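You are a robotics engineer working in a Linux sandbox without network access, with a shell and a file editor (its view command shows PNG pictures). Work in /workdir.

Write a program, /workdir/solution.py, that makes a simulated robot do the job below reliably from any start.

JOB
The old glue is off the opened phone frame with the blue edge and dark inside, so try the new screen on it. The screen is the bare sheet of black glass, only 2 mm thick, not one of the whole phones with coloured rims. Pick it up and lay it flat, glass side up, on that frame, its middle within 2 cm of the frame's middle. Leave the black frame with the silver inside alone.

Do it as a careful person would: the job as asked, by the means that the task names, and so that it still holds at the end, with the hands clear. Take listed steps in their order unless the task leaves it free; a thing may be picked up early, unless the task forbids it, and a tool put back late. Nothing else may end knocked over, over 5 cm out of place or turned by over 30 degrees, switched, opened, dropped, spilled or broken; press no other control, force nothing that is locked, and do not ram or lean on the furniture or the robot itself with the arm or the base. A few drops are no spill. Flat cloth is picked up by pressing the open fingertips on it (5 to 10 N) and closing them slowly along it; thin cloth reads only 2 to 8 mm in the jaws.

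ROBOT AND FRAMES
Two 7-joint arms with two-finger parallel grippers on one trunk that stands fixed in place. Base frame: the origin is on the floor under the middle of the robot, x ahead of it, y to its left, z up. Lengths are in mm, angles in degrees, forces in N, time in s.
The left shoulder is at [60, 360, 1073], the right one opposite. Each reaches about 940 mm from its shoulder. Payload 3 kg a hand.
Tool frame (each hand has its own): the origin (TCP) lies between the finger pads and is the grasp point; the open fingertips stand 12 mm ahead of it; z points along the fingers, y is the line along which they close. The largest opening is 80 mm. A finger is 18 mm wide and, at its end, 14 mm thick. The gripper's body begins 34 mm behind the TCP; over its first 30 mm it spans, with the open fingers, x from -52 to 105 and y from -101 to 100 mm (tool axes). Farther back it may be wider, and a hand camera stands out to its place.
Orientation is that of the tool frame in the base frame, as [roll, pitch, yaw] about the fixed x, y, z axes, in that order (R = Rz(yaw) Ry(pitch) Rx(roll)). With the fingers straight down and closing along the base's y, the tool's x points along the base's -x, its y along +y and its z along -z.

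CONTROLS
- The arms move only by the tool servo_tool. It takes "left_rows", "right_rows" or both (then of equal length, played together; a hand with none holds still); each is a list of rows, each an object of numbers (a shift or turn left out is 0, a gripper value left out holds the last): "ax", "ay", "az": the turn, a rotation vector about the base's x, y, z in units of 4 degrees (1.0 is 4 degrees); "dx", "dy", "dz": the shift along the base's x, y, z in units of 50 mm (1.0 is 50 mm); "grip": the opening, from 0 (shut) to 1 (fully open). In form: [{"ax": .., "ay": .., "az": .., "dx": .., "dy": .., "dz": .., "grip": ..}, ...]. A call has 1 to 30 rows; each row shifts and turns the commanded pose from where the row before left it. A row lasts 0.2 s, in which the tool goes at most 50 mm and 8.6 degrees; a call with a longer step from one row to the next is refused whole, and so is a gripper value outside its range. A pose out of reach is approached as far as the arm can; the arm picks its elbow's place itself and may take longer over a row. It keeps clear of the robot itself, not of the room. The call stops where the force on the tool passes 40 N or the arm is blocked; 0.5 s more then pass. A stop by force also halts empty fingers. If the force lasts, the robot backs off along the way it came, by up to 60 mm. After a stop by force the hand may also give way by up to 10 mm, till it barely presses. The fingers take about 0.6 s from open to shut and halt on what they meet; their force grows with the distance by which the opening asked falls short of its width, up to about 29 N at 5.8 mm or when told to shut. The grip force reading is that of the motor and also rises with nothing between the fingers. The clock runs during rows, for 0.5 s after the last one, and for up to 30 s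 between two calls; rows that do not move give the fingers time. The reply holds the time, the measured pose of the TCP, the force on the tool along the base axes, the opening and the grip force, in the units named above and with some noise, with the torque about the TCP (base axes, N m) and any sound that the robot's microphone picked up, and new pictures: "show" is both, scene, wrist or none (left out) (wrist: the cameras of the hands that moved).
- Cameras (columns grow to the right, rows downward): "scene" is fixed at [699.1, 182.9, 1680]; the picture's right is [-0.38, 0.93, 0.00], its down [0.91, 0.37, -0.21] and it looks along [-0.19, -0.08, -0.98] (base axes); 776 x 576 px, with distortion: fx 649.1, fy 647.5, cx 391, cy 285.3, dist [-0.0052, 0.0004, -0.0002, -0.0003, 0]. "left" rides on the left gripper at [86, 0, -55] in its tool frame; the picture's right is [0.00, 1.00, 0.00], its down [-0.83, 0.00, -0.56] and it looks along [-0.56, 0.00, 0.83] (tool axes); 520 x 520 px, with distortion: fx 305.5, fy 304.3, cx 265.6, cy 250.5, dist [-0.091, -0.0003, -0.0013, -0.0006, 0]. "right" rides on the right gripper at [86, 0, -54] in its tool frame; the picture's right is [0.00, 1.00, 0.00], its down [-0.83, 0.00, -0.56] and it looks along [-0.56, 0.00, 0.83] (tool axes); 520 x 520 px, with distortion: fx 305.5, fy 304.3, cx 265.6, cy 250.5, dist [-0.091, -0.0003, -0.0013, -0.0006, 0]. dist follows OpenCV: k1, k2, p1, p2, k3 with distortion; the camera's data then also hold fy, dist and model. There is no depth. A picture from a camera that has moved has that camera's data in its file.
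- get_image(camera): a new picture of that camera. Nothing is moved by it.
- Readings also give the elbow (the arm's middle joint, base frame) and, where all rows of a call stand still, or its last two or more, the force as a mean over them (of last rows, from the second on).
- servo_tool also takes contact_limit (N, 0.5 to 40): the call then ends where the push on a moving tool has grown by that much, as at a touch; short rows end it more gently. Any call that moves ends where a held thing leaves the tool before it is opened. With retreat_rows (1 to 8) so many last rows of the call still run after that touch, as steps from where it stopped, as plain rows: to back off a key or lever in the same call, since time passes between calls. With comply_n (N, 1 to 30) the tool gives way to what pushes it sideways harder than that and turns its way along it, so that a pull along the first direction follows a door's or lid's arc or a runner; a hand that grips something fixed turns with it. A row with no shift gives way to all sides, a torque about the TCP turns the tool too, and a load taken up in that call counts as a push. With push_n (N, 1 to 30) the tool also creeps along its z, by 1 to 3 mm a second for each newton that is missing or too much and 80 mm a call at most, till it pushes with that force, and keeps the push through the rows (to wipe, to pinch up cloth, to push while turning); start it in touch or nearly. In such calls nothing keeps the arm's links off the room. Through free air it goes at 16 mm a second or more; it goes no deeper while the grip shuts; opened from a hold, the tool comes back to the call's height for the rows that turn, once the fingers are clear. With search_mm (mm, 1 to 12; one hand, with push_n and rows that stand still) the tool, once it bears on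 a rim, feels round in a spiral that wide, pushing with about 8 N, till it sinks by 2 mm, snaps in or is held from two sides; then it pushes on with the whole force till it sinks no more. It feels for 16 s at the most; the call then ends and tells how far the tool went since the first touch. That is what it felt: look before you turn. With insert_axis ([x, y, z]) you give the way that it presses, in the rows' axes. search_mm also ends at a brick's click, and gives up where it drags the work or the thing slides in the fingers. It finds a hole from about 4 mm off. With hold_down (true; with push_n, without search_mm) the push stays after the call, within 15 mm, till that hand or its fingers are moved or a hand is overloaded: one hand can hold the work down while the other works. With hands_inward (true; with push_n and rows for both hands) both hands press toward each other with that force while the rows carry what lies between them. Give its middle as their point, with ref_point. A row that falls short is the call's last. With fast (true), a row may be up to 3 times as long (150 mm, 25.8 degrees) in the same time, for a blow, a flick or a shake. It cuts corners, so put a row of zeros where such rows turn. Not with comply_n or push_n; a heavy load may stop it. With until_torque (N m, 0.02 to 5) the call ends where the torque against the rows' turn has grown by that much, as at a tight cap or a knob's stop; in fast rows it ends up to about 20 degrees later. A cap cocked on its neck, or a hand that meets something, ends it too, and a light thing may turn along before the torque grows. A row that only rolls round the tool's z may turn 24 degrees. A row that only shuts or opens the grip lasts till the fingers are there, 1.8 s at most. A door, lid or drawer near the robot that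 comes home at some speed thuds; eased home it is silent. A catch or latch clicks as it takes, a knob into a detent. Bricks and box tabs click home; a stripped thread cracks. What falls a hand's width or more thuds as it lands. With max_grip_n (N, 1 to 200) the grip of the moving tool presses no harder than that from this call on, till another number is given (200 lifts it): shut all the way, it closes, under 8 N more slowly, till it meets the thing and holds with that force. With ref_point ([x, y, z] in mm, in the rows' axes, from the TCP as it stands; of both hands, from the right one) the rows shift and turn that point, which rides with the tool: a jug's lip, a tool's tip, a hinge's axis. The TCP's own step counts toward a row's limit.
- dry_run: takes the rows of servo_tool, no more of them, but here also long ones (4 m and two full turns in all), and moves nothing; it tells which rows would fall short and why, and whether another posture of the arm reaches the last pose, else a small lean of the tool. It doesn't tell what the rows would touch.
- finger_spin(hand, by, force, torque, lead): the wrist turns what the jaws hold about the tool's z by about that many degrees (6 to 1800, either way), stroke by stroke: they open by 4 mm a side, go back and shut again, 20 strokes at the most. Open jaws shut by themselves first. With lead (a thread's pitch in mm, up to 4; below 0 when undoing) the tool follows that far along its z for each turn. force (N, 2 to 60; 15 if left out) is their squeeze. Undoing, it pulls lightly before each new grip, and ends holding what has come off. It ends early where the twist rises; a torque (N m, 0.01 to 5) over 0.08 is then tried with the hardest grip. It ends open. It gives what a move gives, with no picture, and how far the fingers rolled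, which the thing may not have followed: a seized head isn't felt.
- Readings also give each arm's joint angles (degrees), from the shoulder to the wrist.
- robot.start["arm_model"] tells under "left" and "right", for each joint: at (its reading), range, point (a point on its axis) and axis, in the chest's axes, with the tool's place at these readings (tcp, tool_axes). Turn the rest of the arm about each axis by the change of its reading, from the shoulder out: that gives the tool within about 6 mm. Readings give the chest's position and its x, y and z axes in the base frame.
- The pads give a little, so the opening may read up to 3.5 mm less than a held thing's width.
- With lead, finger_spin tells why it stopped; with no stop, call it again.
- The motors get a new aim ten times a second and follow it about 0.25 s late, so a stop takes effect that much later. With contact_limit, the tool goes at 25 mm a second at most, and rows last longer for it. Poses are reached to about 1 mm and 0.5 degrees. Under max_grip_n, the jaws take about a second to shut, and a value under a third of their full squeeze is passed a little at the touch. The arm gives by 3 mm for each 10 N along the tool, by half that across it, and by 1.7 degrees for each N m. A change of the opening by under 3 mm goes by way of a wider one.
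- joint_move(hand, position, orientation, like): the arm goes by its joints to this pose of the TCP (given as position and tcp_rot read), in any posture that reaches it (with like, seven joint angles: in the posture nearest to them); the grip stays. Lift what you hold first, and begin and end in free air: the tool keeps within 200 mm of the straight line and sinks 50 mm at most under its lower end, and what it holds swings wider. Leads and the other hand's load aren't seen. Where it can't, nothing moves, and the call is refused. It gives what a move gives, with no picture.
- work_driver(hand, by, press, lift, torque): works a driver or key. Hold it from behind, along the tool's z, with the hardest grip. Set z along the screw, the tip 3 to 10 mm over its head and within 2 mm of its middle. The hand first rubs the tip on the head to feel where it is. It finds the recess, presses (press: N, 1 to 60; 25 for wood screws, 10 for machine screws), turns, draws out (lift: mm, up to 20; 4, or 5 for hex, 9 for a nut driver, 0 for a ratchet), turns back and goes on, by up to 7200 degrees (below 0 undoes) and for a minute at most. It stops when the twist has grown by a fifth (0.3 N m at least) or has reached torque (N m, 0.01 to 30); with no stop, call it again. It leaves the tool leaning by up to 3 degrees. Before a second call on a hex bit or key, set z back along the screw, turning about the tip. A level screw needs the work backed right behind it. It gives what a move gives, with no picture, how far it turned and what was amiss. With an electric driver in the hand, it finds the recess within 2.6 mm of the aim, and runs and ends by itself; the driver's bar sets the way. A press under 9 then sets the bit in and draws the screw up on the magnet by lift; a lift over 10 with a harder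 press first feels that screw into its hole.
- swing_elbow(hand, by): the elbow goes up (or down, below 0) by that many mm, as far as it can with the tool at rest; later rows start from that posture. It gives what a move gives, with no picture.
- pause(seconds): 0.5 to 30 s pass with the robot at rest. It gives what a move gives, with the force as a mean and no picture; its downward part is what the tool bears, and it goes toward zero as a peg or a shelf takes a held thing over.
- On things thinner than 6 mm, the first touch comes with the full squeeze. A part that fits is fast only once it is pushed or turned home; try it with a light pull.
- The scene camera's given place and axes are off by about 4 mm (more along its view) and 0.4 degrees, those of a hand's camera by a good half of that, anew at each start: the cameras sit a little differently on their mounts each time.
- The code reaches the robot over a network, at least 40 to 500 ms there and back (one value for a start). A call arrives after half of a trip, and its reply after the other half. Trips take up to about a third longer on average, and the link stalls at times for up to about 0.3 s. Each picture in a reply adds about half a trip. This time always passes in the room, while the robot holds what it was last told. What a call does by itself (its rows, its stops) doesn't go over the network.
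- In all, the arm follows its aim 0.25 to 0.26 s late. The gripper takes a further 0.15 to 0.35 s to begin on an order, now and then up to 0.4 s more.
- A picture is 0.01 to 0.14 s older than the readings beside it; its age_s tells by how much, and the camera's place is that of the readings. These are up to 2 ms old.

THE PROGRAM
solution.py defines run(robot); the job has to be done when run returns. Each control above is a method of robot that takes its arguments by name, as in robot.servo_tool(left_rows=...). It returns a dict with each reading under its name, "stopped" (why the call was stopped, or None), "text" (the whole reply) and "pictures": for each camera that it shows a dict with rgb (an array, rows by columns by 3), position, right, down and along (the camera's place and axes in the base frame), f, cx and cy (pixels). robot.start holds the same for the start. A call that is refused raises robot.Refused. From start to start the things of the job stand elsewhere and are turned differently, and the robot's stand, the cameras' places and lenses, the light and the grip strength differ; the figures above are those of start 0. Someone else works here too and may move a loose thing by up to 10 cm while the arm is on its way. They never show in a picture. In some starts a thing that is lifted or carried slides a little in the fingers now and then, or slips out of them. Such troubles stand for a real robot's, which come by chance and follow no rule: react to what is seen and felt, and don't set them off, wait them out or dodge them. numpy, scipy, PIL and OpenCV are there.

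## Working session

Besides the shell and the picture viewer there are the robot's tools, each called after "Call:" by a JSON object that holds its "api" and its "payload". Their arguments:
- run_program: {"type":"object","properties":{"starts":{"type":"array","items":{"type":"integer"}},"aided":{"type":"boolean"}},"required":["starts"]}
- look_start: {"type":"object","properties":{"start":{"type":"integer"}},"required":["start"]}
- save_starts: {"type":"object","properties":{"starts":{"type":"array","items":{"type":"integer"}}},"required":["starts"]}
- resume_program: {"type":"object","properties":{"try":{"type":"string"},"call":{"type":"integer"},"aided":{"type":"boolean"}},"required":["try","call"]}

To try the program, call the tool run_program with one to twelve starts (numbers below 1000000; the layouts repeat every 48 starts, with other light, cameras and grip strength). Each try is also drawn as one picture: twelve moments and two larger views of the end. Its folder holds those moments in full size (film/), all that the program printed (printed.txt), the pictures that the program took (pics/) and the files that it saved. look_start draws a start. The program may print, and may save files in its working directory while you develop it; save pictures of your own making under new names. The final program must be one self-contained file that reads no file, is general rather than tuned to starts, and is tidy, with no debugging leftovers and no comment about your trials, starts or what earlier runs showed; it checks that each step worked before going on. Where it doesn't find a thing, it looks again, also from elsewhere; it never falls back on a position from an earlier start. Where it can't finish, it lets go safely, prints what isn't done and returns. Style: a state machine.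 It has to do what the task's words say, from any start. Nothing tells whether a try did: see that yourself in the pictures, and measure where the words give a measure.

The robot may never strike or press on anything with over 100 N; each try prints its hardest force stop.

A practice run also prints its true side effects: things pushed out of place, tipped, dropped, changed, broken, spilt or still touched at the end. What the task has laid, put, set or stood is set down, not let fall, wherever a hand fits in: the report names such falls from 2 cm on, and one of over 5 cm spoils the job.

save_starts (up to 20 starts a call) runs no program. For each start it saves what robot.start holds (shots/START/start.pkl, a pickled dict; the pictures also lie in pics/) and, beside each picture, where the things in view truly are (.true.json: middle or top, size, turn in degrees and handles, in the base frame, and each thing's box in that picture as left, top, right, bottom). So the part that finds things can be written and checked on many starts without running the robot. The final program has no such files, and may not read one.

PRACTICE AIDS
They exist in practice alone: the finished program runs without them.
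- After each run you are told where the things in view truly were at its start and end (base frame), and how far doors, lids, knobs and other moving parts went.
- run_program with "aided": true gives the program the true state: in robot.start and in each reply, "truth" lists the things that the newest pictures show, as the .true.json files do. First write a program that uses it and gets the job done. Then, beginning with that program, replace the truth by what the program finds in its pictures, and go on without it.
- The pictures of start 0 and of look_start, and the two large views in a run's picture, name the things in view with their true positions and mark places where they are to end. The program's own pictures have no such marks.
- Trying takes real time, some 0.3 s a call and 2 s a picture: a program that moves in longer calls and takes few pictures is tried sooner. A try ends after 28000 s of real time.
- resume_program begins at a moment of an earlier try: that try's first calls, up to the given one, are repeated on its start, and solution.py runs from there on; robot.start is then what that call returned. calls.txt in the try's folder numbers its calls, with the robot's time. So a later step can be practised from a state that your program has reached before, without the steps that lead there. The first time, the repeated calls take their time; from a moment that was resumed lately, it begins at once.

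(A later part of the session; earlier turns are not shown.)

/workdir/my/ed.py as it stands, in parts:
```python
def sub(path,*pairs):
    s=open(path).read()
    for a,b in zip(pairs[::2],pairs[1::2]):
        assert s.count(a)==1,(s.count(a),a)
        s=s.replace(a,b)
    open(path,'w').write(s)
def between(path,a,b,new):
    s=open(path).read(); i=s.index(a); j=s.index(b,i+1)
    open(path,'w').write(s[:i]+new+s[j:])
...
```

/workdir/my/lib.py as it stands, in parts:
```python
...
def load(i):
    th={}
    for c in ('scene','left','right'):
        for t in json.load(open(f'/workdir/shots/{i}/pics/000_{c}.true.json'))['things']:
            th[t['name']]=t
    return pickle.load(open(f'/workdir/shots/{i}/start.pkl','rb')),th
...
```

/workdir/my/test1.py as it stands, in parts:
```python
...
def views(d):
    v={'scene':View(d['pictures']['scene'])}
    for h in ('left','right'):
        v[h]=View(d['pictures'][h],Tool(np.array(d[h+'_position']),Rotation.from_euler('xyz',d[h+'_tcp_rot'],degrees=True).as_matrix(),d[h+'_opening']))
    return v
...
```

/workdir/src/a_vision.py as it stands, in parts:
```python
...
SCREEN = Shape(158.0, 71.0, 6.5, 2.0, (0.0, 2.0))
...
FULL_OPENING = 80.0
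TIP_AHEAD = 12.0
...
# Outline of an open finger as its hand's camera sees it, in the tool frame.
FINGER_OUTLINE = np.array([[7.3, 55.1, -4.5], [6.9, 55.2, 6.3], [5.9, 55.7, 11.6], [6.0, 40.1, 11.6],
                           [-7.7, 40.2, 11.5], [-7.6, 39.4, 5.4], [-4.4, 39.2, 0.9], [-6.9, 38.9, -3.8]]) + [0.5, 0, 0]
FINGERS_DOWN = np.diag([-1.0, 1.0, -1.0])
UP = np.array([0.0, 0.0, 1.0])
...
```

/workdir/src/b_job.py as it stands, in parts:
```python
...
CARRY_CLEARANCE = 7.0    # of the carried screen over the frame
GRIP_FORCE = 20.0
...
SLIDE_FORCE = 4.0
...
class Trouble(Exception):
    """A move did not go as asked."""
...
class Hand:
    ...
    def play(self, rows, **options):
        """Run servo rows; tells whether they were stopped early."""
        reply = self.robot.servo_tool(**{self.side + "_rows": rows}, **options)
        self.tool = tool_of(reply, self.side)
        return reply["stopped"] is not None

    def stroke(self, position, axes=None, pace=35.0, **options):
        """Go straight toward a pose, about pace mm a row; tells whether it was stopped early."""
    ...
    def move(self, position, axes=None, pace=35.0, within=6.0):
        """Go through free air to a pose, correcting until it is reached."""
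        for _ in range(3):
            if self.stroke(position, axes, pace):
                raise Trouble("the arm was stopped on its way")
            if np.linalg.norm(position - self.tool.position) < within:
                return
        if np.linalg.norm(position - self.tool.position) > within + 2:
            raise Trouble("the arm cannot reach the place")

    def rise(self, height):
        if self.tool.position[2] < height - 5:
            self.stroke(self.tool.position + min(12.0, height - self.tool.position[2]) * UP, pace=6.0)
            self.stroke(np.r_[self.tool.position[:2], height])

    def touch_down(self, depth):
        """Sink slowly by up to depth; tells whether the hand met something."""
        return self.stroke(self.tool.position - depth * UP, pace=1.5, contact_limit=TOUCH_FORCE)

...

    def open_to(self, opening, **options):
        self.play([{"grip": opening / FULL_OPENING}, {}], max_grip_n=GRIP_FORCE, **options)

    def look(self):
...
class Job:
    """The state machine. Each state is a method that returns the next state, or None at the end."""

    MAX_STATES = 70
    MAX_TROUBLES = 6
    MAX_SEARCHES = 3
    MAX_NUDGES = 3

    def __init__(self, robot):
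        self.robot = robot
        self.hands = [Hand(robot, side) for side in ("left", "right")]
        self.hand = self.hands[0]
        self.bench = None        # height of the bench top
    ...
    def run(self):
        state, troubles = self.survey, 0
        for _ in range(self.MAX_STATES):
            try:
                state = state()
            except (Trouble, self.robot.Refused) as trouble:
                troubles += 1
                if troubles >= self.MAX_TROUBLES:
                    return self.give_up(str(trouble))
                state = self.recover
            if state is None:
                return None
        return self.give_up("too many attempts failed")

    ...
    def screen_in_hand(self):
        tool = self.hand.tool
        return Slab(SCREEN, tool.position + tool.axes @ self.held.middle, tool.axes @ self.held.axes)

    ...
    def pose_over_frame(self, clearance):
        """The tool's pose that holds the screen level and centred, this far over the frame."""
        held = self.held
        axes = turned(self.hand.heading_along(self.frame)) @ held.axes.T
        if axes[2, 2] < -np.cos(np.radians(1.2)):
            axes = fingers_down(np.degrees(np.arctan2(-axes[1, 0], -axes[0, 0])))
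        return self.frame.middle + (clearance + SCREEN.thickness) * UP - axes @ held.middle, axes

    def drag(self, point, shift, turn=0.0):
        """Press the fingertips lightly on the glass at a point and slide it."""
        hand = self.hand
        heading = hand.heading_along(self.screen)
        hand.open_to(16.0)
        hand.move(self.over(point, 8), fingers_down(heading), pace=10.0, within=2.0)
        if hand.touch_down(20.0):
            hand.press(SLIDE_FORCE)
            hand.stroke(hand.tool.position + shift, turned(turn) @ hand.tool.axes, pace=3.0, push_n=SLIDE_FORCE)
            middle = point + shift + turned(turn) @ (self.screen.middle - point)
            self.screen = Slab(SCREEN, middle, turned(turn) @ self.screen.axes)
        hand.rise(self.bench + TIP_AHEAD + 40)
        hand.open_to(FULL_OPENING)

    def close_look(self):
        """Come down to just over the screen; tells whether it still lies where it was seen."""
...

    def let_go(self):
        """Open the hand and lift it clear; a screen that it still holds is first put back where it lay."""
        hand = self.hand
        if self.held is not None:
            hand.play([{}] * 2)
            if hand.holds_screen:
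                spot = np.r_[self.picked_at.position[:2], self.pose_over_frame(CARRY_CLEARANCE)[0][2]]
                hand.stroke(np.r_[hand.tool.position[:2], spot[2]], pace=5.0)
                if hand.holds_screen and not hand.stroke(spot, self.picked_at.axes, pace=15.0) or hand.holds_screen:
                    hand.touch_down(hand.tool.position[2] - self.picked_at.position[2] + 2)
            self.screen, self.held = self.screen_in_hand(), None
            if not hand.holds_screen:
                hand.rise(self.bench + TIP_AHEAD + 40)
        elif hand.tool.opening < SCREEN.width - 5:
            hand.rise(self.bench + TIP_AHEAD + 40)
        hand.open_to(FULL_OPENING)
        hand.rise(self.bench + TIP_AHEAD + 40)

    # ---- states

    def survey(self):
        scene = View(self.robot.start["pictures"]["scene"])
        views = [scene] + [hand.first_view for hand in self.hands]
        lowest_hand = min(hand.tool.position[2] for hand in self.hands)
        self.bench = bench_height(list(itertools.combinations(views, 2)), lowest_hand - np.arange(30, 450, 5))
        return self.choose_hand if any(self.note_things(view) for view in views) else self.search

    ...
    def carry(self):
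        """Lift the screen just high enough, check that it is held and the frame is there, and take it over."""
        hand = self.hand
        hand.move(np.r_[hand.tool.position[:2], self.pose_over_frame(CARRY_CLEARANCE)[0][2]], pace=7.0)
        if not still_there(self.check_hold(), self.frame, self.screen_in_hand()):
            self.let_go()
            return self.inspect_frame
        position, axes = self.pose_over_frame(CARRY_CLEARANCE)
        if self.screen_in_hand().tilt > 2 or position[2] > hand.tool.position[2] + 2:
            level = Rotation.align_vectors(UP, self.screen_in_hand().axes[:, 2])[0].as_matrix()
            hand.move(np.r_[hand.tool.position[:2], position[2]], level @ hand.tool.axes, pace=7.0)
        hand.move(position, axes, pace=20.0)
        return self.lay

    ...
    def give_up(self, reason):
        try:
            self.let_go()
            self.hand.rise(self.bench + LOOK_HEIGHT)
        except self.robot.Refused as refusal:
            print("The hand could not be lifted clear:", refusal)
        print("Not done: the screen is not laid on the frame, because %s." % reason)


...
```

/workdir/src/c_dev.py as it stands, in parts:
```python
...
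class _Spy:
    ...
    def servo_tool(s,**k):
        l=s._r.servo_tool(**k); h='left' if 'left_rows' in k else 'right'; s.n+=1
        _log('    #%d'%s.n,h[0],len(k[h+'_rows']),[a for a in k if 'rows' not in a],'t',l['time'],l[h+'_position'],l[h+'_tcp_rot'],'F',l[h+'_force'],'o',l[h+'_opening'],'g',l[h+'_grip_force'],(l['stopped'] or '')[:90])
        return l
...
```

```bash
cd /workdir && cat src/c_dev.py src/d_drop.py my/ed.py my/sum.py my/test1.py; ls runs
```

```text
# ================= development harness (not part of the final program)
import traceback as _tb, pickle as _pk
_LOG=open('log.txt','w')
def _log(*a): print(*a,file=_LOG,flush=True)
def _s(s): return 'None' if s is None else '%s h%.1f t%.1f seen%.2f sup%.2f'%(np.round(s.middle,1).tolist(),half_turn(s.heading),s.tilt,s.seen,s.support)
def _truth(rep):
    t=rep.get('truth')
    if isinstance(t,dict): t=t.get('things')
    out=''
    for x in t or []:
        if x['name'] in ('new phone screen','blue phone frame','earth clip'): out+=' %s%s h%.0f t%s'%(x['name'][:1].upper(),[int(v) for v in x['centre']],half_turn(x['yaw']+90),x['tilt'])
    return out
class _Spy:
    def __init__(s,r): s._r=r; s.start=r.start; s.Refused=r.Refused; s.n=0
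    def servo_tool(s,**k):
        l=s._r.servo_tool(**k); h='left' if 'left_rows' in k else 'right'; s.n+=1
        _log('    #%d'%s.n,h[0],len(k[h+'_rows']),[a for a in k if 'rows' not in a],'t',l['time'],l[h+'_position'],l[h+'_tcp_rot'],'F',l[h+'_force'],'o',l[h+'_opening'],'g',l[h+'_grip_force'],(l['stopped'] or '')[:90])
        return l
    def get_image(s,**k):
        l=s._r.get_image(**k); _log('  PIC',k['camera'],_truth(l)); return l
def _wrap(name):
    f=getattr(Job,name)
    def g(self,*a):
        _log('STATE',name)
        try: r=f(self,*a)
        except Exception as e: _log('  EXC',repr(e)); raise
        _log('  = bench',self.bench,'S',_s(self.screen),'F',_s(self.frame),'cam',np.round(self.hand.camera_error,1).tolist(),'shift',None if self.shift is None else np.round(self.shift[:2]).tolist())
        return r
    setattr(Job,name,g)
for _n in 'survey search choose_hand inspect_frame inspect_screen make_room grasp carry lay nudge recover finish give_up'.split(): _wrap(_n)
_looks=looks
def looks(view,slab):
    r=_looks(view,slab)
    if r and slab.support>0.4*slab.seen: _log('    looks',_s(slab),np.round(r,2).tolist() and ' '.join('%s %.2f'%x for x in zip(r._fields,r)))
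    return r
_nh=Job.note_held
def _note(self,s):
    _nh(self,s); _log('  held',np.round(self.held.middle,1).tolist(),np.round(Rotation.from_matrix(FINGERS_DOWN@self.held.axes).as_rotvec(degrees=True),1).tolist(),_s(s))
Job.note_held=_note
_st=still_there
def still_there(view,slab,ignore):
    o,i,f=find_edges(view,slab,3.5,ignore); r=_st(view,slab,ignore); _log('    still',r,i.sum(),f.sum()); return r
_VIEWS=[]
_lk=Hand.look
def _look(self):
    v=_lk(self); _VIEWS.append(({k:v for k,v in v.picture.items()},tuple(v.tool))); return v
Hand.look=_look
def _pre(job): pass
def run(robot):
    _log('START',_truth(robot.start))
    job=Job(_Spy(robot))
    try:
        _pre(job); job.run()
    except Exception: _log(_tb.format_exc()); raise
    finally: _pk.dump((_VIEWS,job.hand.camera_error),open('views.pkl','wb'))
def _pre(job):
    rng=np.random.default_rng(); todo=list(rng.permutation(DROPS)[:NDROP]+rng.uniform(-6,6,NDROP)); carry=job.carry
    def c():
        if not todo: return carry()
        left=todo.pop(); h=job.hand; _log('STATE TESTDROP at',round(left))
        h.move(np.r_[h.tool.position[:2], job.pose_over_frame(CARRY_CLEARANCE)[0][2]], pace=7.0)
        p,a=job.pose_over_frame(CARRY_CLEARANCE); sh=1-left/np.linalg.norm(p-h.tool.position)
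        t=Rotation.from_matrix(a@h.tool.axes.T).as_rotvec()*sh
        h.move(h.tool.position+(p-h.tool.position)*sh,Rotation.from_rotvec(t).as_matrix()@h.tool.axes,pace=20.)
        h.open_to(80); h.move(p,a,pace=20.)
        return job.recover
    job.carry=c
def sub(path,*pairs):
    s=open(path).read()
    for a,b in zip(pairs[::2],pairs[1::2]):
        assert s.count(a)==1,(s.count(a),a)
        s=s.replace(a,b)
    open(path,'w').write(s)
def between(path,a,b,new):
    s=open(path).read(); i=s.index(a); j=s.index(b,i+1)
    open(path,'w').write(s[:i]+new+s[j:])
V='/workdir/src/a_vision.py';J='/workdir/src/b_job.py'
import sys,re
for f in sys.argv[1:]:
    print('##',f); out=[];last=''
    for l in open(f+'/log.txt'):
        if l.startswith('STATE'): out.append('\n'*('TESTDROP' in l or 'recover' in l)+l[6:].strip().replace('inspect_','i'))
        elif 'EXC' in l: out.append(l.strip()[4:60])
        elif 'left the tool' in l: out.append('SLIP')
        elif l.startswith('  held') and out[-1]!='grasp' and 'grasp' not in out[-3:]: out.append(l.strip()[:45])
        elif 'PIC' in l:
            m=re.search(r'N\[.*?t\d+',l)
            if m and m[0]!=last: last=m[0]; out.append('<'+last.replace(', ',',')[1:]+'>')
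    print(' '.join(out[2:]))
import sys,time; sys.path.insert(0,'my')
from lib import load
exec(open('src/a_vision.py').read())
Tool=namedtuple('Tool','position axes opening')
def views(d):
    v={'scene':View(d['pictures']['scene'])}
    for h in ('left','right'):
        v[h]=View(d['pictures'][h],Tool(np.array(d[h+'_position']),Rotation.from_euler('xyz',d[h+'_tcp_rot'],degrees=True).as_matrix(),d[h+'_opening']))
    return v
if __name__=='__main__':
  import pickle
  rows=[];H=[]
  for i in range(60):
    d,th=load(i);v=views(d);t0=time.time()
    z=bench_height([(v['scene'],v['left']),(v['scene'],v['right']),(v['left'],v['right'])],np.arange(600,940,5.));H.append(z)
    f=np.array(th['blue phone frame screen seat']['top'])[:2]; s=np.array(th['new phone screen']['centre'])[:2]
    T={'screen':s,'frame':f,'green':f+[-384,380],'black':f+[176,-197],'band':f+[-50,327],'pink':f+[170,250]}
    for cam in ('scene','left'):
      for c in phone_shapes(v[cam],SCREEN,z+4):
        n=min(T,key=lambda k:np.linalg.norm(T[k]-c.middle[:2])); e=np.linalg.norm(T[n]-c.middle[:2])
        if e>35:n='other'
        for sh,nm,dz in((SCREEN,'S',2),(FRAME,'F',11)):
            q=fit(v[cam],Slab(sh,[*c.middle[:2],z+dz],c.axes),LEVEL_FREE);L=looks(v[cam],q)
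            if L: rows.append((i,cam,nm,n,[np.linalg.norm(T.get(n,f)-q.middle[:2]),q.middle[2],q.seen,q.support,*L]))
  print(H,time.time()-t0);pickle.dump(rows,open('my/rows.pkl','wb'))
  np.set_printoptions(precision=2,suppress=True,linewidth=200)
  print('err z seen support',Looks._fields)
  for k in sorted({r[1:4] for r in rows}):
    A=np.array([r[4] for r in rows if r[1:4]==k]);print(*k,len(A),' | '.join('%.2f %.2f'%(a,b) if b<20 else '%.0f %.0f'%(a,b) for a,b in zip(A.min(0),A.max(0))))
004_start10
005_start1
005_start10
005_start12
006_start3
006_start4
006_start9
007_start12
007_start17
007_start23
007_start5
```

```bash
cd /workdir && grep -n "#5[0-9]\|#6[0-2]" -A1 runs/007_start17/log.txt | cut -c1-260 | head -50; ls runs/007_start17 runs/007_start17/pics | head -60
```

```text
133:    #50 l 4 [] t 109.2 [616.6, 234.6, 843.6] [-179.7, 0.4, -166.8] F [-0.4, -0.1, 0.6] o 79.9 g 0.0 
134:    #51 l 2 [] t 110.4 [617.3, 234.0, 891.7] [-179.7, 0.4, -166.8] F [0.3, 0.3, -0.7] o 79.9 g 0.1 
135:    #52 l 2 [] t 111.6 [602.7, 227.9, 931.2] [179.9, 0.0, -166.8] F [0.5, 0.5, -1.3] o 79.9 g 0.1 
136-  PIC left  N[619, 230, 782] h10 t1 B[727, 119, 786] h12 t0
--
144:    #53 l 5 [] t 114.9 [618.7, 229.1, 819.5] [-180.0, -0.3, -169.6] F [-0.6, -0.4, -0.4] o 79.9 g 0.0 
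145-  PIC left  N[619, 230, 782] h10 t1 E[735, 220, 783] h75 t0 B[727, 119, 786] h12 t0
146:    #54 l 2 [] t 116.5 [618.9, 230.5, 800.7] [-180.0, -0.3, -169.5] F [-0.6, -0.4, -0.4] o 79.9 g 0.2 
147:    #55 l 12 ['contact_limit'] t 119.1 [619.0, 230.3, 792.3] [-180.0, -0.3, -169.6] F [-0.7, 0.5, 0.5] o 79.9 g 0.1 stopped in row 9 (left hand): the force on the tool changed by as much as was asked; the c
148-  PIC left  N[619, 230, 782] h10 t1 E[735, 220, 783] h75 t0 B[727, 119, 786] h12 t0
149:    #56 l 4 ['push_n'] t 121.2 [619.2, 230.3, 792.3] [-180.0, -0.2, -169.6] F [-0.6, 0.5, 2.7] o 79.9 g 0.0 
150:    #57 l 2 ['max_grip_n'] t 122.3 [618.8, 230.4, 792.3] [-180.0, -0.2, -169.6] F [0.4, 0.1, 0.9] o 73.9 g 0.0 stopped in row 1 (left hand): the force on the tool passed its limit at 40 N (the readings
151-  = bench 779.8922559801797 S [619.2, 230.2, 783.3] h10.4 t0.7 seen0.91 sup0.89 F [726.7, 118.3, 790.9] h12.1 t0.0 seen1.00 sup1.00 cam [-1.4, 0.0, 1.6] shift [-17.0, 21.0]
--
153:    #58 l 2 ['max_grip_n'] t 123.7 [618.8, 230.4, 792.3] [-180.0, -0.2, -169.6] F [0.1, 0.4, -0.5] o 80.3 g 0.1 
154:    #59 l 4 [] t 125.3 [618.7, 230.6, 804.5] [-180.0, -0.2, -169.6] F [0.2, 0.4, 0.1] o 80.3 g 0.0 
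155:    #60 l 1 [] t 126.3 [619.2, 232.1, 830.9] [-180.0, -0.2, -169.6] F [0.0, -0.2, -0.3] o 80.3 g 0.0 
156-  = bench 779.8922559801797 S [619.2, 230.2, 783.3] h10.4 t0.7 seen0.91 sup0.89 F [726.7, 118.3, 790.9] h12.1 t0.0 seen1.00 sup1.00 cam [-1.4, 0.0, 1.6] shift [-17.0, 21.0]
--
158:    #61 l 4 [] t 127.8 [619.5, 230.3, 843.9] [-180.0, -0.2, -169.6] F [0.8, -0.6, -0.4] o 80.3 g 0.0 
159:    #62 l 2 [] t 129.0 [617.9, 230.5, 892.7] [-180.0, -0.2, -169.6] F [0.3, -0.3, -1.0] o 80.3 g 0.0 
160-    #63 l 2 [] t 130.2 [605.5, 227.3, 930.4] [-179.9, 0.0, -169.5] F [0.7, 0.5, 0.1] o 80.3 g 0.2 
runs/007_start17:
calls.txt
film
film.png
log.txt
pics
printed.txt
solution.py
views.pkl

runs/007_start17/pics:
000_left.json
000_left.png
000_right.json
000_right.png
000_scene.json
000_scene.png
004_left.json
004_left.png
007_left.json
007_left.png
009_left.json
009_left.png
014_left.json
014_left.png
017_left.json
017_left.png
019_left.json
019_left.png
025_left.json
025_left.png
043_left.json
043_left.png
045_left.json
045_left.png
048_left.json
048_left.png
064_left.json
064_left.png
067_left.json
067_left.png
082_left.json
082_left.png
084_left.json
084_left.png
088_left.json
088_left.png
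099_left.json
099_left.png
101_left.json
101_left.png
105_left.json
105_left.png
121_left.json
121_left.png
123_left.json
123_left.png
126_left.json
126_left.png
140_left.json
```

View /workdir/start0/pics/000_scene.png

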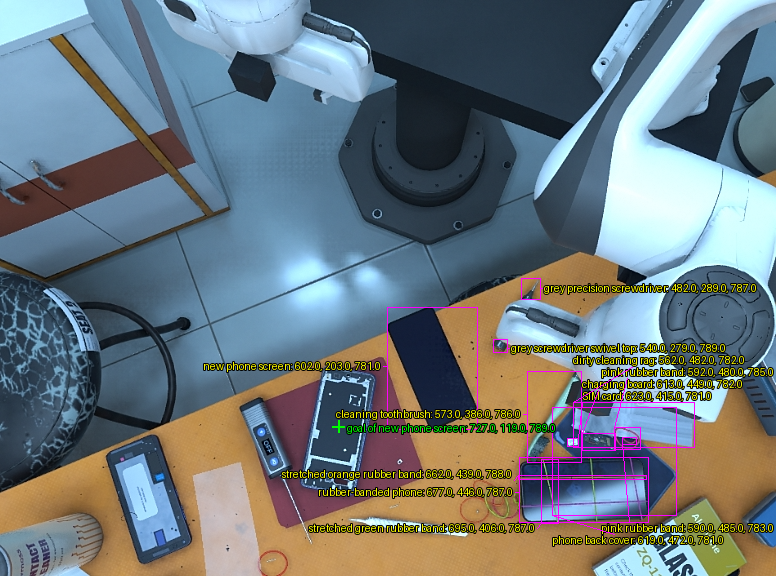

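```bash
cd /workdir && grep -n "get_image" runs/007_start17/calls.txt | cut -c1-100 | head -30; sed -n 136,144p runs/007_start17/log.txt | cut -c1-220; grep -n "" runs/007_start17/calls.txt | sed -n 68,74p | cut -c1-600
```

```text
3:3 12.0 s get_image
5:5 15.9 s get_image
7:7 19.8 s get_image
11:11 24.1 s get_image
13:13 27.1 s get_image
15:15 30.6 s get_image
20:20 36.8 s get_image
34:34 56.5 s get_image
36:36 59.2 s get_image
38:38 62.8 s get_image
51:51 88.5 s get_image
53:53 91.9 s get_image
65:65 111.9 s get_image
67:67 115.2 s get_image
70:70 119.4 s get_image
79:79 130.6 s get_image
81:81 133.8 s get_image
84:84 138.4 s get_image
98:98 157.9 s get_image
100:100 160.5 s get_image
102:102 164.1 s get_image
114:114 187.1 s get_image
116:116 190.4 s get_image
128:128 211.9 s get_image
130:130 215.3 s get_image
133:133 219.6 s get_image
137:137 225.1 s get_image
139:139 228.4 s get_image
150:150 242.1 s get_image
  PIC left  N[619, 230, 782] h10 t1 B[727, 119, 786] h12 t0
    looks [618.8, 229.5, 782.4] h10.5 t0.0 seen1.00 sup1.00 dark 0.17 lines 0.00 ribs 1.03 blue -0.06 rim 0.02
    looks [890.3, 351.0, 790.4] h-63.0 t0.0 seen1.00 sup0.97 dark 0.27 lines 0.00 ribs 1.15 blue -0.16 rim 0.20
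    looks [722.2, 120.7, 790.9] h12.1 t0.0 seen0.49 sup0.42 dark 0.51 lines 0.13 ribs 2.05 blue 0.12 rim 0.37
    looks [1021.3, 205.6, 789.9] h-50.9 t0.0 seen0.78 sup0.49 dark 0.69 lines 0.00 ribs 0.62 blue -0.19 rim -0.01
    still True 89 89
  = bench 779.8922559801797 S [618.8, 229.5, 782.4] h10.5 t0.0 seen1.00 sup1.00 F [726.7, 118.3, 790.9] h12.1 t0.0 seen1.00 sup1.00 cam [-1.4, 0.0, 1.6] shift [-17.0, 21.0]
STATE grasp
    #53 l 5 [] t 114.9 [618.7, 229.1, 819.5] [-180.0, -0.3, -169.6] F [-0.6, -0.4, -0.4] o 79.9 g 0.0 
68:68 116.5 s servo_tool
69:69 119.1 s servo_tool
70:70 119.4 s get_image
71:71 121.2 s servo_tool
72:72 122.3 s servo_tool
73:73 123.7 s servo_tool
74:74 125.3 s servo_tool
```

```bash
cd /workdir && python3 -c "
import pickle,numpy as np
from PIL import Image
v,e=pickle.load(open('runs/007_start17/views.pkl','rb'))
ims=[np.asarray(v[i][0]['rgb'],np.uint8) for i in (12,14,15)]
Image.fromarray(np.hstack(ims)).save('my/t17.png')
"; sed -n 160,200p runs/007_start17/log.txt | cut -c1-200
```

```text
    #63 l 2 [] t 130.2 [605.5, 227.3, 930.4] [-179.9, 0.0, -169.5] F [0.7, 0.5, 0.1] o 80.3 g 0.2 
  PIC left  N[619, 230, 782] h10 t1 B[727, 119, 786] h12 t0
    looks [618.9, 229.5, 782.4] h10.5 t0.0 seen1.00 sup1.00 dark 0.16 lines 0.00 ribs 1.02 blue -0.06 rim 0.02
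    looks [894.7, 351.7, 788.3] h-63.0 t0.0 seen0.91 sup0.83 dark 0.27 lines 0.00 ribs 1.12 blue -0.19 rim 0.21
    looks [722.5, 120.9, 790.9] h12.1 t0.0 seen0.49 sup0.47 dark 0.50 lines 0.12 ribs 2.12 blue 0.11 rim 0.36
    looks [1004.3, 204.3, 797.6] h-50.9 t0.0 seen0.78 sup0.51 dark 0.71 lines 0.00 ribs 0.60 blue -0.18 rim -0.01
    looks [551.7, 105.4, 793.2] h-45.0 t0.0 seen0.60 sup0.33 dark 0.38 lines 0.00 ribs 0.89 blue -0.02 rim 0.00
    still True 91 91
  = bench 779.8922559801797 S [618.9, 229.5, 782.4] h10.5 t0.0 seen1.00 sup1.00 F [726.7, 118.3, 790.9] h12.1 t0.0 seen1.00 sup1.00 cam [-1.4, 0.0, 1.6] shift [-17.0, 21.0]
STATE grasp
    #64 l 5 [] t 133.5 [618.7, 229.9, 820.5] [-179.9, 0.0, -169.6] F [-1.3, 0.2, 0.4] o 80.3 g 0.0 
  PIC left  N[619, 230, 782] h10 t1 E[735, 220, 783] h75 t0 B[727, 119, 786] h12 t0
    #65 l 4 [] t 135.5 [619.8, 229.8, 799.8] [-179.9, 0.0, -169.6] F [0.4, -0.2, 0.5] o 80.3 g 0.1 
    #66 l 12 ['contact_limit'] t 138.1 [619.5, 229.5, 792.4] [-180.0, 0.0, -169.5] F [0.3, -0.3, -0.7] o 80.3 g 0.1 stopped in row 9 (left hand): the force on the tool changed by as much as was asked;
  PIC left  N[619, 230, 782] h10 t1 E[735, 220, 783] h75 t0 B[727, 119, 786] h12 t0
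    #67 l 4 ['push_n'] t 140.1 [619.1, 230.0, 792.4] [-180.0, 0.0, -169.6] F [1.6, 0.4, 1.7] o 80.2 g 0.0 
    #68 l 2 ['max_grip_n'] t 141.9 [619.1, 229.9, 792.3] [-180.0, 0.0, -169.6] F [-0.4, 1.0, 2.8] o 70.2 g 18.4 
  held [-0.3, -0.0, 9.1] [-0.8, -0.1, 0.0] [619.4, 230.0, 783.2] h10.4 t0.8 seen0.00 sup0.00
  = bench 779.8922559801797 S [619.3, 230.4, 783.2] h10.4 t0.8 seen0.91 sup0.90 F [726.7, 118.3, 790.9] h12.1 t0.0 seen1.00 sup1.00 cam [-1.4, 0.0, 1.6] shift [-17.0, 21.0]
STATE TESTDROP at 71
    #69 l 4 [] t 143.5 [618.3, 229.8, 807.0] [-180.0, 0.0, -169.6] F [-0.2, -0.2, -1.0] o 70.2 g 19.1 
    #70 l 6 [] t 145.4 [678.4, 169.5, 808.0] [-179.8, 0.2, -168.6] F [-0.1, -0.1, -1.0] o 70.2 g 18.1 
    #71 l 2 ['max_grip_n'] t 146.8 [678.4, 168.4, 808.2] [179.9, -0.2, -168.6] F [1.2, 0.0, 0.3] o 80.2 g 0.0 
    #72 l 5 [] t 148.6 [724.9, 120.1, 808.7] [179.8, 0.4, -168.1] F [0.7, 0.5, -0.4] o 80.2 g 0.0 
STATE recover
    #73 l 2 [] t 149.9 [724.3, 119.5, 808.9] [179.8, 0.4, -168.1] F [0.1, -0.1, 0.1] o 80.2 g 0.1 
    #74 l 4 [] t 151.5 [725.3, 119.2, 822.2] [179.8, 0.5, -168.1] F [-0.2, 0.0, 0.8] o 80.2 g 0.1 
    #75 l 1 [] t 152.4 [725.7, 120.1, 830.2] [179.8, 0.4, -168.2] F [0.7, 0.1, 0.4] o 80.2 g 0.1 
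    #76 l 2 ['max_grip_n'] t 153.7 [725.9, 120.2, 830.6] [179.8, 0.5, -168.1] F [0.9, -0.4, 0.7] o 80.2 g 0.1 
  = bench 779.8922559801797 S [724.7, 119.6, 799.8] h11.9 t0.7 seen0.00 sup0.00 F [726.7, 118.3, 790.9] h12.1 t0.0 seen1.00 sup1.00 cam [-1.4, 0.0, 1.6] shift [-17.0, 21.0]
STATE inspect_screen
    #77 l 4 [] t 155.2 [725.7, 119.9, 844.0] [179.8, 0.5, -168.1] F [0.2, 0.2, 0.3] o 80.2 g 0.1 
    #78 l 2 [] t 156.4 [725.3, 119.4, 890.9] [179.8, 0.5, -168.1] F [0.9, 0.1, 0.0] o 80.2 g 0.0 
    #79 l 2 [] t 157.6 [709.9, 116.0, 932.1] [-179.8, 0.1, -168.1] F [0.6, 0.1, -1.0] o 80.2 g 0.1 
  PIC left  N[679, 169, 788] h11 t8 B[727, 119, 786] h12 t0
    looks [678.1, 168.0, 787.6] h11.1 t7.5 seen0.71 sup0.70 dark 0.26 lines 0.00 ribs 0.87 blue 0.00 rim 0.02
    looks [1014.3, 179.1, 802.9] h-50.8 t0.0 seen1.00 sup0.45 dark 0.75 lines 0.00 ribs 0.99 blue -0.07 rim -0.00
    looks [1057.3, 226.4, 789.2] h-50.7 t0.0 seen1.00 sup0.47 dark 0.73 lines 0.00 ribs 1.01 blue -0.06 rim -0.00
    looks [669.6, -13.3, 788.5] h-45.0 t0.0 seen0.67 sup0.38 dark 0.26 lines 0.01 ribs 0.99 blue -0.00 rim 0.01
  = bench 779.8922559801797 S [678.1, 168.0, 787.6] h11.1 t7.5 seen0.71 sup0.70 F [726.7, 118.3, 790.9] h12.1 t0.0 seen1.00 sup1.00 cam [-1.4, 0.0, 1.6] shift [-17.0, 21.0]
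STATE inspect_screen
```

View /workdir/my/t17.png

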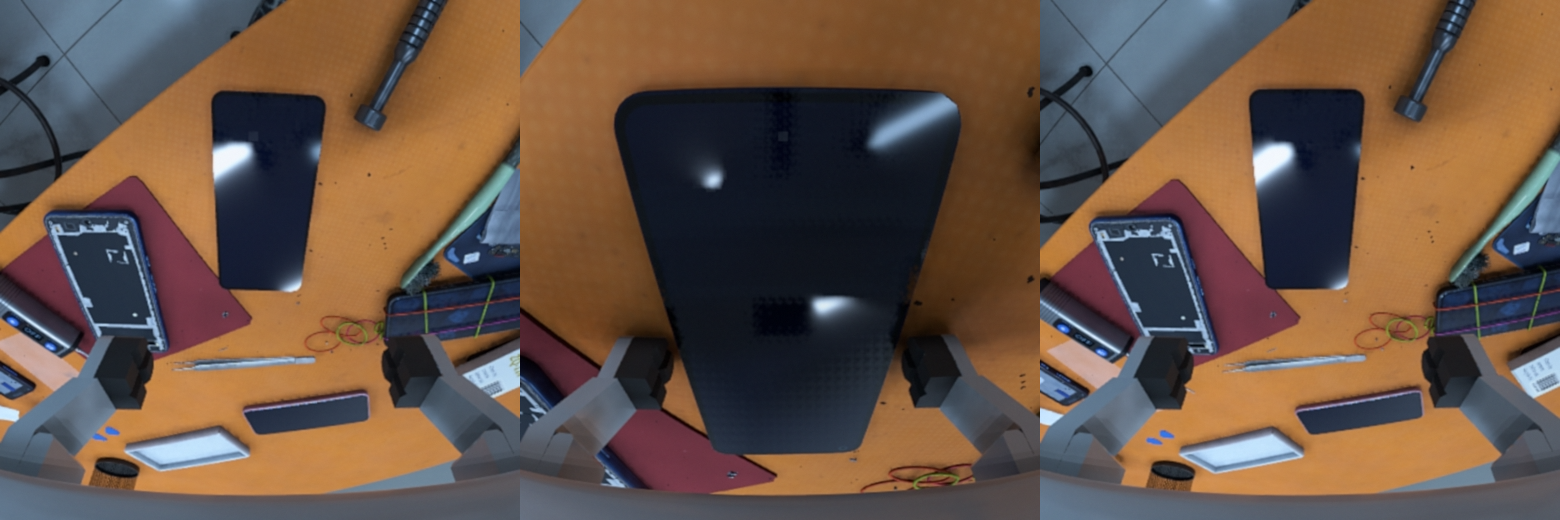

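```bash
cd /workdir && cat runs/007_start17/printed.txt; grep -h "40 N" runs/*/log.txt | cut -c1-300; grep -h "max_grip_n" runs/*/log.txt | awk '{print $(NF-2), $NF}' | sort | uniq -c | sort -k2 -n | awk '$2>60 && $2<79' | head -40
```

```text
Done: the screen lies flat on the frame with the blue edge.
    #57 l 2 ['max_grip_n'] t 122.3 [618.8, 230.4, 792.3] [-180.0, -0.2, -169.6] F [0.4, 0.1, 0.9] o 73.9 g 0.0 stopped in row 1 (left hand): the force on the tool passed its limit at 40 N (the readings
      1 70.0 17.6
      1 70.1 18.7
      1 70.2 16.5
      1 70.2 17.9
      1 70.2 18.0
      1 70.2 18.4
      1 70.2 18.5
      1 70.3 17.3
      1 70.3 17.6
      1 70.3 18.2
      1 70.3 19.1
      1 70.3 19.3
      1 70.4 16.2
      1 70.4 17.0
      1 70.4 17.9
      1 70.5 18.4
      1 70.5 18.7
```

```bash
cd /workdir && cat src/a_vision.py src/b_job.py > my/clean_prev.py && cat > solution.py <<'E'
def run(robot):
    def s(tag,**k):
        l=robot.servo_tool(**k); print(tag,l['time'],l['left_position'],l['left_force'],l['left_opening'],l['left_grip_force'],l['stopped']); return l
    print(robot.start['left_position'],robot.start['left_force'],robot.start['left_opening'])
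    for i in range(4):
        s('shut',left_rows=[{'grip':59/80},{}],max_grip_n=20)
        s('open',left_rows=[{'grip':1},{}],max_grip_n=20)
        s('press',left_rows=[{}]*4,push_n=2)
    s('up',left_rows=[{'dz':.3}]*3)
E
```

```text
(no output)
```

Call:
{"api": "resume_program", "payload": {"try": "007_start17", "call": 71}}

```text
start 17: the program ran to its end; ended at 142 s after 13 calls; force stops 2, the hardest at 40 N; side effects: none; picture: runs/008_start17/film.png
truly, at the start (base frame, mm): new phone screen middle [625.0, 242.0, 781.0], turned -45.0 degrees; blue phone frame screen seat top [727.0, 119.0, 789.0], turned -78.0 degrees; silver precision screwdriver middle [477.0, 422.0, 786.0], turned -103.0 degrees; silver screwdriver swivel top middle [493.0, 489.0, 789.0], turned to -0.0 degrees (shut 0.0, open 360.0); screen glue tube middle [460.0, 483.0, 790.0], turned -93.0 degrees; cleaning toothbrush middle [573.0, 386.0, 786.0], turned -11.0 degrees; dirty cleaning rag middle [562.0, 482.0, 782.0], its own corners [[508.0, 552.0, 780.0], [545.0, 397.0, 780.0], [578.0, 404.0, 783.0], [539.0, 556.0, 781.0]], 71% lying open; pink rubber band middle [592.0, 480.0, 785.0]; vibration motor middle [602.0, 424.0, 782.0], turned -45.0 degrees; pink rubber band middle [590.0, 485.0, 783.0]; charging board middle [613.0, 449.0, 782.0], turned -45.0 degrees; SIM card middle [623.0, 415.0, 781.0], turned -45.0 degrees; phone back cover middle [619.0, 472.0, 781.0], turned -20.0 degrees; grey precision screwdriver middle [482.0, 289.0, 787.0], turned 170.0 degrees; grey screwdriver swivel top middle [540.0, 279.0, 789.0], turned to -0.0 degrees (shut 0.0, open 360.0); stretched orange rubber band middle [662.0, 439.0, 788.0]
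truly, at the end (base frame, mm): new phone screen middle [620.0, 230.0, 782.0], turned -80.0 degrees; blue phone frame screen seat top [727.0, 119.0, 789.0], turned -78.0 degrees; grey screwdriver swivel top middle [540.0, 279.0, 789.0], turned to -0.0 degrees (shut 0.0, open 360.0); grey precision screwdriver middle [482.0, 289.0, 787.0], turned 170.0 degrees; orange rubber band middle [728.0, 334.0, 782.0]; blue phone frame middle [727.0, 119.0, 786.0], turned -78.0 degrees; cleaning toothbrush middle [573.0, 386.0, 786.0], turned -11.0 degrees; green rubber band middle [735.0, 349.0, 784.0]; orange rubber band middle [755.0, 324.0, 781.0]; work mat middle [745.0, 120.0, 781.0], turned -45.0 degrees; yellow rubber band middle [719.0, 370.0, 784.0]; pink rubber band middle [732.0, 361.0, 781.0]; SIM card middle [623.0, 415.0, 781.0], turned -45.0 degrees; steel tweezers middle [806.0, 250.0, 781.0], turned -74.0 degrees; tweezers spring leg middle [807.0, 247.0, 785.0], turned to -0.0 degrees (shut 0.0, open 3.0); stretched green rubber band middle [695.0, 406.0, 787.0]
truly, parts that move: silver screwdriver swivel top turns from 0 (shut) to 360 (open) degrees: -0 at the start, -0 to -0 on the way, -0 at the end; grey screwdriver swivel top turns from 0 (shut) to 360 (open) degrees: -0 at the start, -0 to -0 on the way, -0 at the end; glue remover power button slides from 0 (shut) to 2 (open) mm: -0 at the start, -0 to -0 on the way, -0 at the end; glue remover speed button slides from 0 (shut) to 2 (open) mm: -0 at the start, -0 to -0 on the way, -0 at the end; glue remover rod turns from 0 (shut) to 360 (open) degrees: 0 at the start, 0 to 0 on the way, -0 at the end; tweezers spring leg turns from 0 (shut) to 3 (open) degrees: -0 at the start, -0 to -0 on the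 way, -0 at the end
[619.2, 230.3, 792.3] [-0.6, 0.1, 3.6] 80.0
shut 122.3 [618.8, 230.4, 792.3] [0.6, 0.0, 1.5] 73.8 0.0 stopped in row 1 (left hand): the force on the tool passed its limit at 40 N (the readings are from after the stop); the commanded pose is now the measured one
open 123.7 [618.8, 230.4, 792.3] [-0.5, 0.0, 0.0] 80.0 0.0 None
press 125.3 [619.0, 230.1, 792.3] [-0.6, 0.0, 1.5] 79.9 0.1 None
shut 127.1 [619.0, 230.1, 792.3] [-0.1, -0.2, 2.5] 70.2 19.2 None
open 128.4 [619.0, 230.0, 792.3] [-0.7, 0.8, 2.9] 79.8 0.1 None
press 130.0 [618.9, 230.1, 792.3] [-0.6, -0.1, 2.7] 79.8 0.1 None
shut 132.2 [619.0, 230.0, 792.3] [1.4, 0.3, 1.3] 70.5 18.5 None
open 133.8 [619.0, 230.0, 792.3] [-0.3, 0.5, 3.0] 80.3 0.0 None
press 135.4 [619.0, 230.0, 792.3] [-0.5, -0.7, 3.5] 80.4 0.0 None
shut 137.2 [618.9, 230.0, 792.3] [-0.8, 0.3, 3.3] 70.1 18.3 None
open 138.4 [618.7, 230.4, 792.4] [-0.6, 0.0, -0.5] 73.8 0.3 stopped in row 1 (left hand): the force on the tool passed its limit at 40 N (the readings are from after the stop); the commanded pose is now the measured one
press 140.0 [618.7, 230.2, 792.3] [-0.1, 0.7, 2.6] 73.7 0.0 None
up 141.4 [620.3, 230.1, 835.5] [-0.4, 0.7, -0.4] 73.7 0.1 None
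```

```bash
cd /workdir && cat > solution.py <<'E'
def run(robot):
    def s(**k):
        return robot.servo_tool(**k)
    def f(l): return '%.1f/%.1f/%.0f%s'%(l['left_opening'],l['left_position'][2]-792,l['left_force'][2],'!'+l['stopped'][64:75] if l['stopped'] else '')
    for name,g,lift in (('press20',20,0),('press7',7,0),('lift.6',20,.6),('lift1',20,1.0)):
        out=[]
        for i in range(7):
            s(left_rows=[{}]*4,push_n=2)
            if lift: s(left_rows=[{'dz':lift/50}])
            out.append(f(s(left_rows=[{'grip':59/80},{}],max_grip_n=g)))
            l=s(left_rows=[{'grip':1},{}],max_grip_n=g)
            if l['stopped']: out.append('open '+f(l)); s(left_rows=[{'grip':1},{}],max_grip_n=g)
        print(name,l['left_position'],*out)
    s(left_rows=[{'dz':.3}]*3)
E
```

```text
(no output)
```

Call:
{"api": "resume_program", "payload": {"try": "007_start17", "call": 71}}

```text
start 17: the program ran to its end; ended at 279 s after 102 calls; force stops 7, the hardest at 40 N; side effects: none; picture: runs/009_start17/film.png
truly, at the start (base frame, mm): new phone screen middle [625.0, 242.0, 781.0], turned -45.0 degrees; blue phone frame screen seat top [727.0, 119.0, 789.0], turned -78.0 degrees; silver precision screwdriver middle [477.0, 422.0, 786.0], turned -103.0 degrees; silver screwdriver swivel top middle [493.0, 489.0, 789.0], turned to -0.0 degrees (shut 0.0, open 360.0); screen glue tube middle [460.0, 483.0, 790.0], turned -93.0 degrees; cleaning toothbrush middle [573.0, 386.0, 786.0], turned -11.0 degrees; dirty cleaning rag middle [562.0, 482.0, 782.0], its own corners [[508.0, 552.0, 780.0], [545.0, 397.0, 780.0], [578.0, 404.0, 783.0], [539.0, 556.0, 781.0]], 71% lying open; pink rubber band middle [592.0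, 480.0, 785.0]; vibration motor middle [602.0, 424.0, 782.0], turned -45.0 degrees; pink rubber band middle [590.0, 485.0, 783.0]; charging board middle [613.0, 449.0, 782.0], turned -45.0 degrees; SIM card middle [623.0, 415.0, 781.0], turned -45.0 degrees; phone back cover middle [619.0, 472.0, 781.0], turned -20.0 degrees; grey precision screwdriver middle [482.0, 289.0, 787.0], turned 170.0 degrees; grey screwdriver swivel top middle [540.0, 279.0, 789.0], turned to -0.0 degrees (shut 0.0, open 360.0); stretched orange rubber band middle [662.0, 439.0, 788.0]
truly, at the end (base frame, mm): new phone screen middle [622.0, 230.0, 782.0], turned -80.0 degrees; blue phone frame screen seat top [727.0, 119.0, 789.0], turned -78.0 degrees; grey screwdriver swivel top middle [540.0, 279.0, 789.0], turned to -0.0 degrees (shut 0.0, open 360.0); earth clip middle [735.0, 220.0, 783.0], turned 165.0 degrees; grey precision screwdriver middle [482.0, 289.0, 787.0], turned 170.0 degrees; orange rubber band middle [728.0, 334.0, 782.0]; blue phone frame middle [727.0, 119.0, 786.0], turned -78.0 degrees; cleaning toothbrush middle [573.0, 386.0, 786.0], turned -11.0 degrees; green rubber band middle [735.0, 349.0, 784.0]; work mat middle [745.0, 120.0, 781.0], turned -45.0 degrees; orange rubber band middle [755.0, 324.0, 781.0]; yellow rubber band middle [719.0, 370.0, 784.0]; pink rubber band middle [732.0, 361.0, 781.0]; SIM card middle [623.0, 415.0, 781.0], turned -45.0 degrees; steel tweezers middle [806.0, 250.0, 781.0], turned -74.0 degrees; tweezers spring leg middle [807.0, 247.0, 785.0], turned to -0.0 degrees (shut 0.0, open 3.0)
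truly, parts that move: silver screwdriver swivel top turns from 0 (shut) to 360 (open) degrees: -0 at the start, -0 to -0 on the way, -0 at the end; grey screwdriver swivel top turns from 0 (shut) to 360 (open) degrees: -0 at the start, -0 to -0 on the way, -0 at the end; tweezers spring leg turns from 0 (shut) to 3 (open) degrees: -0 at the start, -0 to -0 on the way, -0 at the end
press20 [618.8, 229.9, 792.4] 70.3/0.5/0 70.4/0.2/2 74.3/0.3/2!imit at 40  74.0/0.3/1!imit at 40  70.2/0.3/3 open 76.4/0.5/0!imit at 40  70.6/0.5/3 74.1/0.4/0!imit at 40 
press7 [618.9, 229.0, 792.3] 70.8/0.4/5 70.5/0.4/4 77.5/0.4/0!imit at 40  71.0/0.4/2 open 76.8/0.3/1!imit at 40  70.5/0.3/3 70.6/0.4/-1 71.0/0.3/3
lift.6 [618.9, 227.5, 792.2] 70.5/0.3/1 70.3/0.3/2 open 79.9/0.3/0!imit at 40  70.4/0.3/-1 70.1/0.3/0 70.5/0.2/1 70.4/0.2/0 70.1/0.2/3
lift1 [618.8, 229.3, 792.1] 70.3/0.3/1 70.2/0.4/4 70.4/0.4/2 70.2/0.4/0 70.5/0.3/-0 70.1/0.1/-1 70.1/0.1/-0
```

```bash
cd /workdir && cat > my/e20.py <<'E'
import sys; sys.path.insert(0,'my')
from ed import *
between(V,"FINGER_OUTLINE = ","FINGERS_DOWN =",'''FINGER_OUTLINE = np.array([[7.8, 55.1, -4.5], [7.4, 55.2, 6.3], [6.4, 55.7, 11.6], [6.5, 40.1, 11.6],
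                           [-7.2, 40.2, 11.5], [-7.1, 39.4, 5.4], [-3.9, 39.2, 0.9], [-6.4, 38.9, -3.8]])
''')
sub(J,
'''        self.play([{"grip": opening / FULL_OPENING}, {}], max_grip_n=GRIP_FORCE, **options)
''','''        """A stop halts the fingers, so the order is given again until it has run through."""
        for _ in range(4):
            if not self.play([{"grip": opening / FULL_OPENING}, {}], max_grip_n=GRIP_FORCE):
                return
        raise Trouble("the fingers were stopped on their way")
''',
"def open_to(self, opening, **options):","def open_to(self, opening):",
'''        for _ in range(3):
            if self.stroke(position, axes, pace):
                raise Trouble("the arm was stopped on its way")
''','''        for _ in range(3):
            if self.stroke(position, axes, pace):
                raise Trouble("the arm met something or lost its load")
''',
"pace=3.0, push_n=SLIDE_FORCE","pace=2.0, push_n=SLIDE_FORCE",
"MAX_STATES = 70","MAX_STATES = 100",
"MAX_TROUBLES = 6","MAX_TROUBLES = 10",
'''        except self.robot.Refused as refusal:
            print("The hand could not be lifted clear:", refusal)''','''        except (Trouble, self.robot.Refused) as trouble:
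            print("The hand could not be lifted clear:", trouble)''',
)
between(J,"    def let_go(self):","    # ---- states",'''    def put_back(self):
        """Set the held screen down where it was picked up."""
        hand, origin = self.hand, self.picked_at
        height = self.pose_over_frame(CARRY_CLEARANCE)[0][2]
        hand.stroke(np.r_[hand.tool.position[:2], height], pace=5.0)
        if hand.holds_screen:
            hand.stroke(np.r_[origin.position[:2], height], origin.axes, pace=15.0)
        if hand.holds_screen:
            hand.touch_down(hand.tool.position[2] - origin.position[2] + 2)

    def let_go(self):
        """Open the hand and lift it clear; a screen that it still holds is first put back."""
        hand, clear = self.hand, self.bench + TIP_AHEAD + 40
        if self.held is not None:
            hand.play([{}] * 2)
            if hand.holds_screen:
                self.put_back()
            self.screen, self.held = self.screen_in_hand(), None
        if hand.tool.opening < SCREEN.width - 4.5:
            hand.rise(clear)
        hand.open_to(FULL_OPENING)
        hand.rise(clear)

''')
sub(J,'''        hand.rise(self.bench + TIP_AHEAD + 40)
        hand.open_to(FULL_OPENING)

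    def close_look''','''        self.let_go()

    def close_look''')
E
python3 my/e20.py && (cat src/a_vision.py src/b_job.py src/c_dev.py src/d_drop.py; echo "DROPS=[42,34,26,15];NDROP=1") > solution.py && python3 -c "import ast;ast.parse(open('solution.py').read())"
```

```text
(no output)
```

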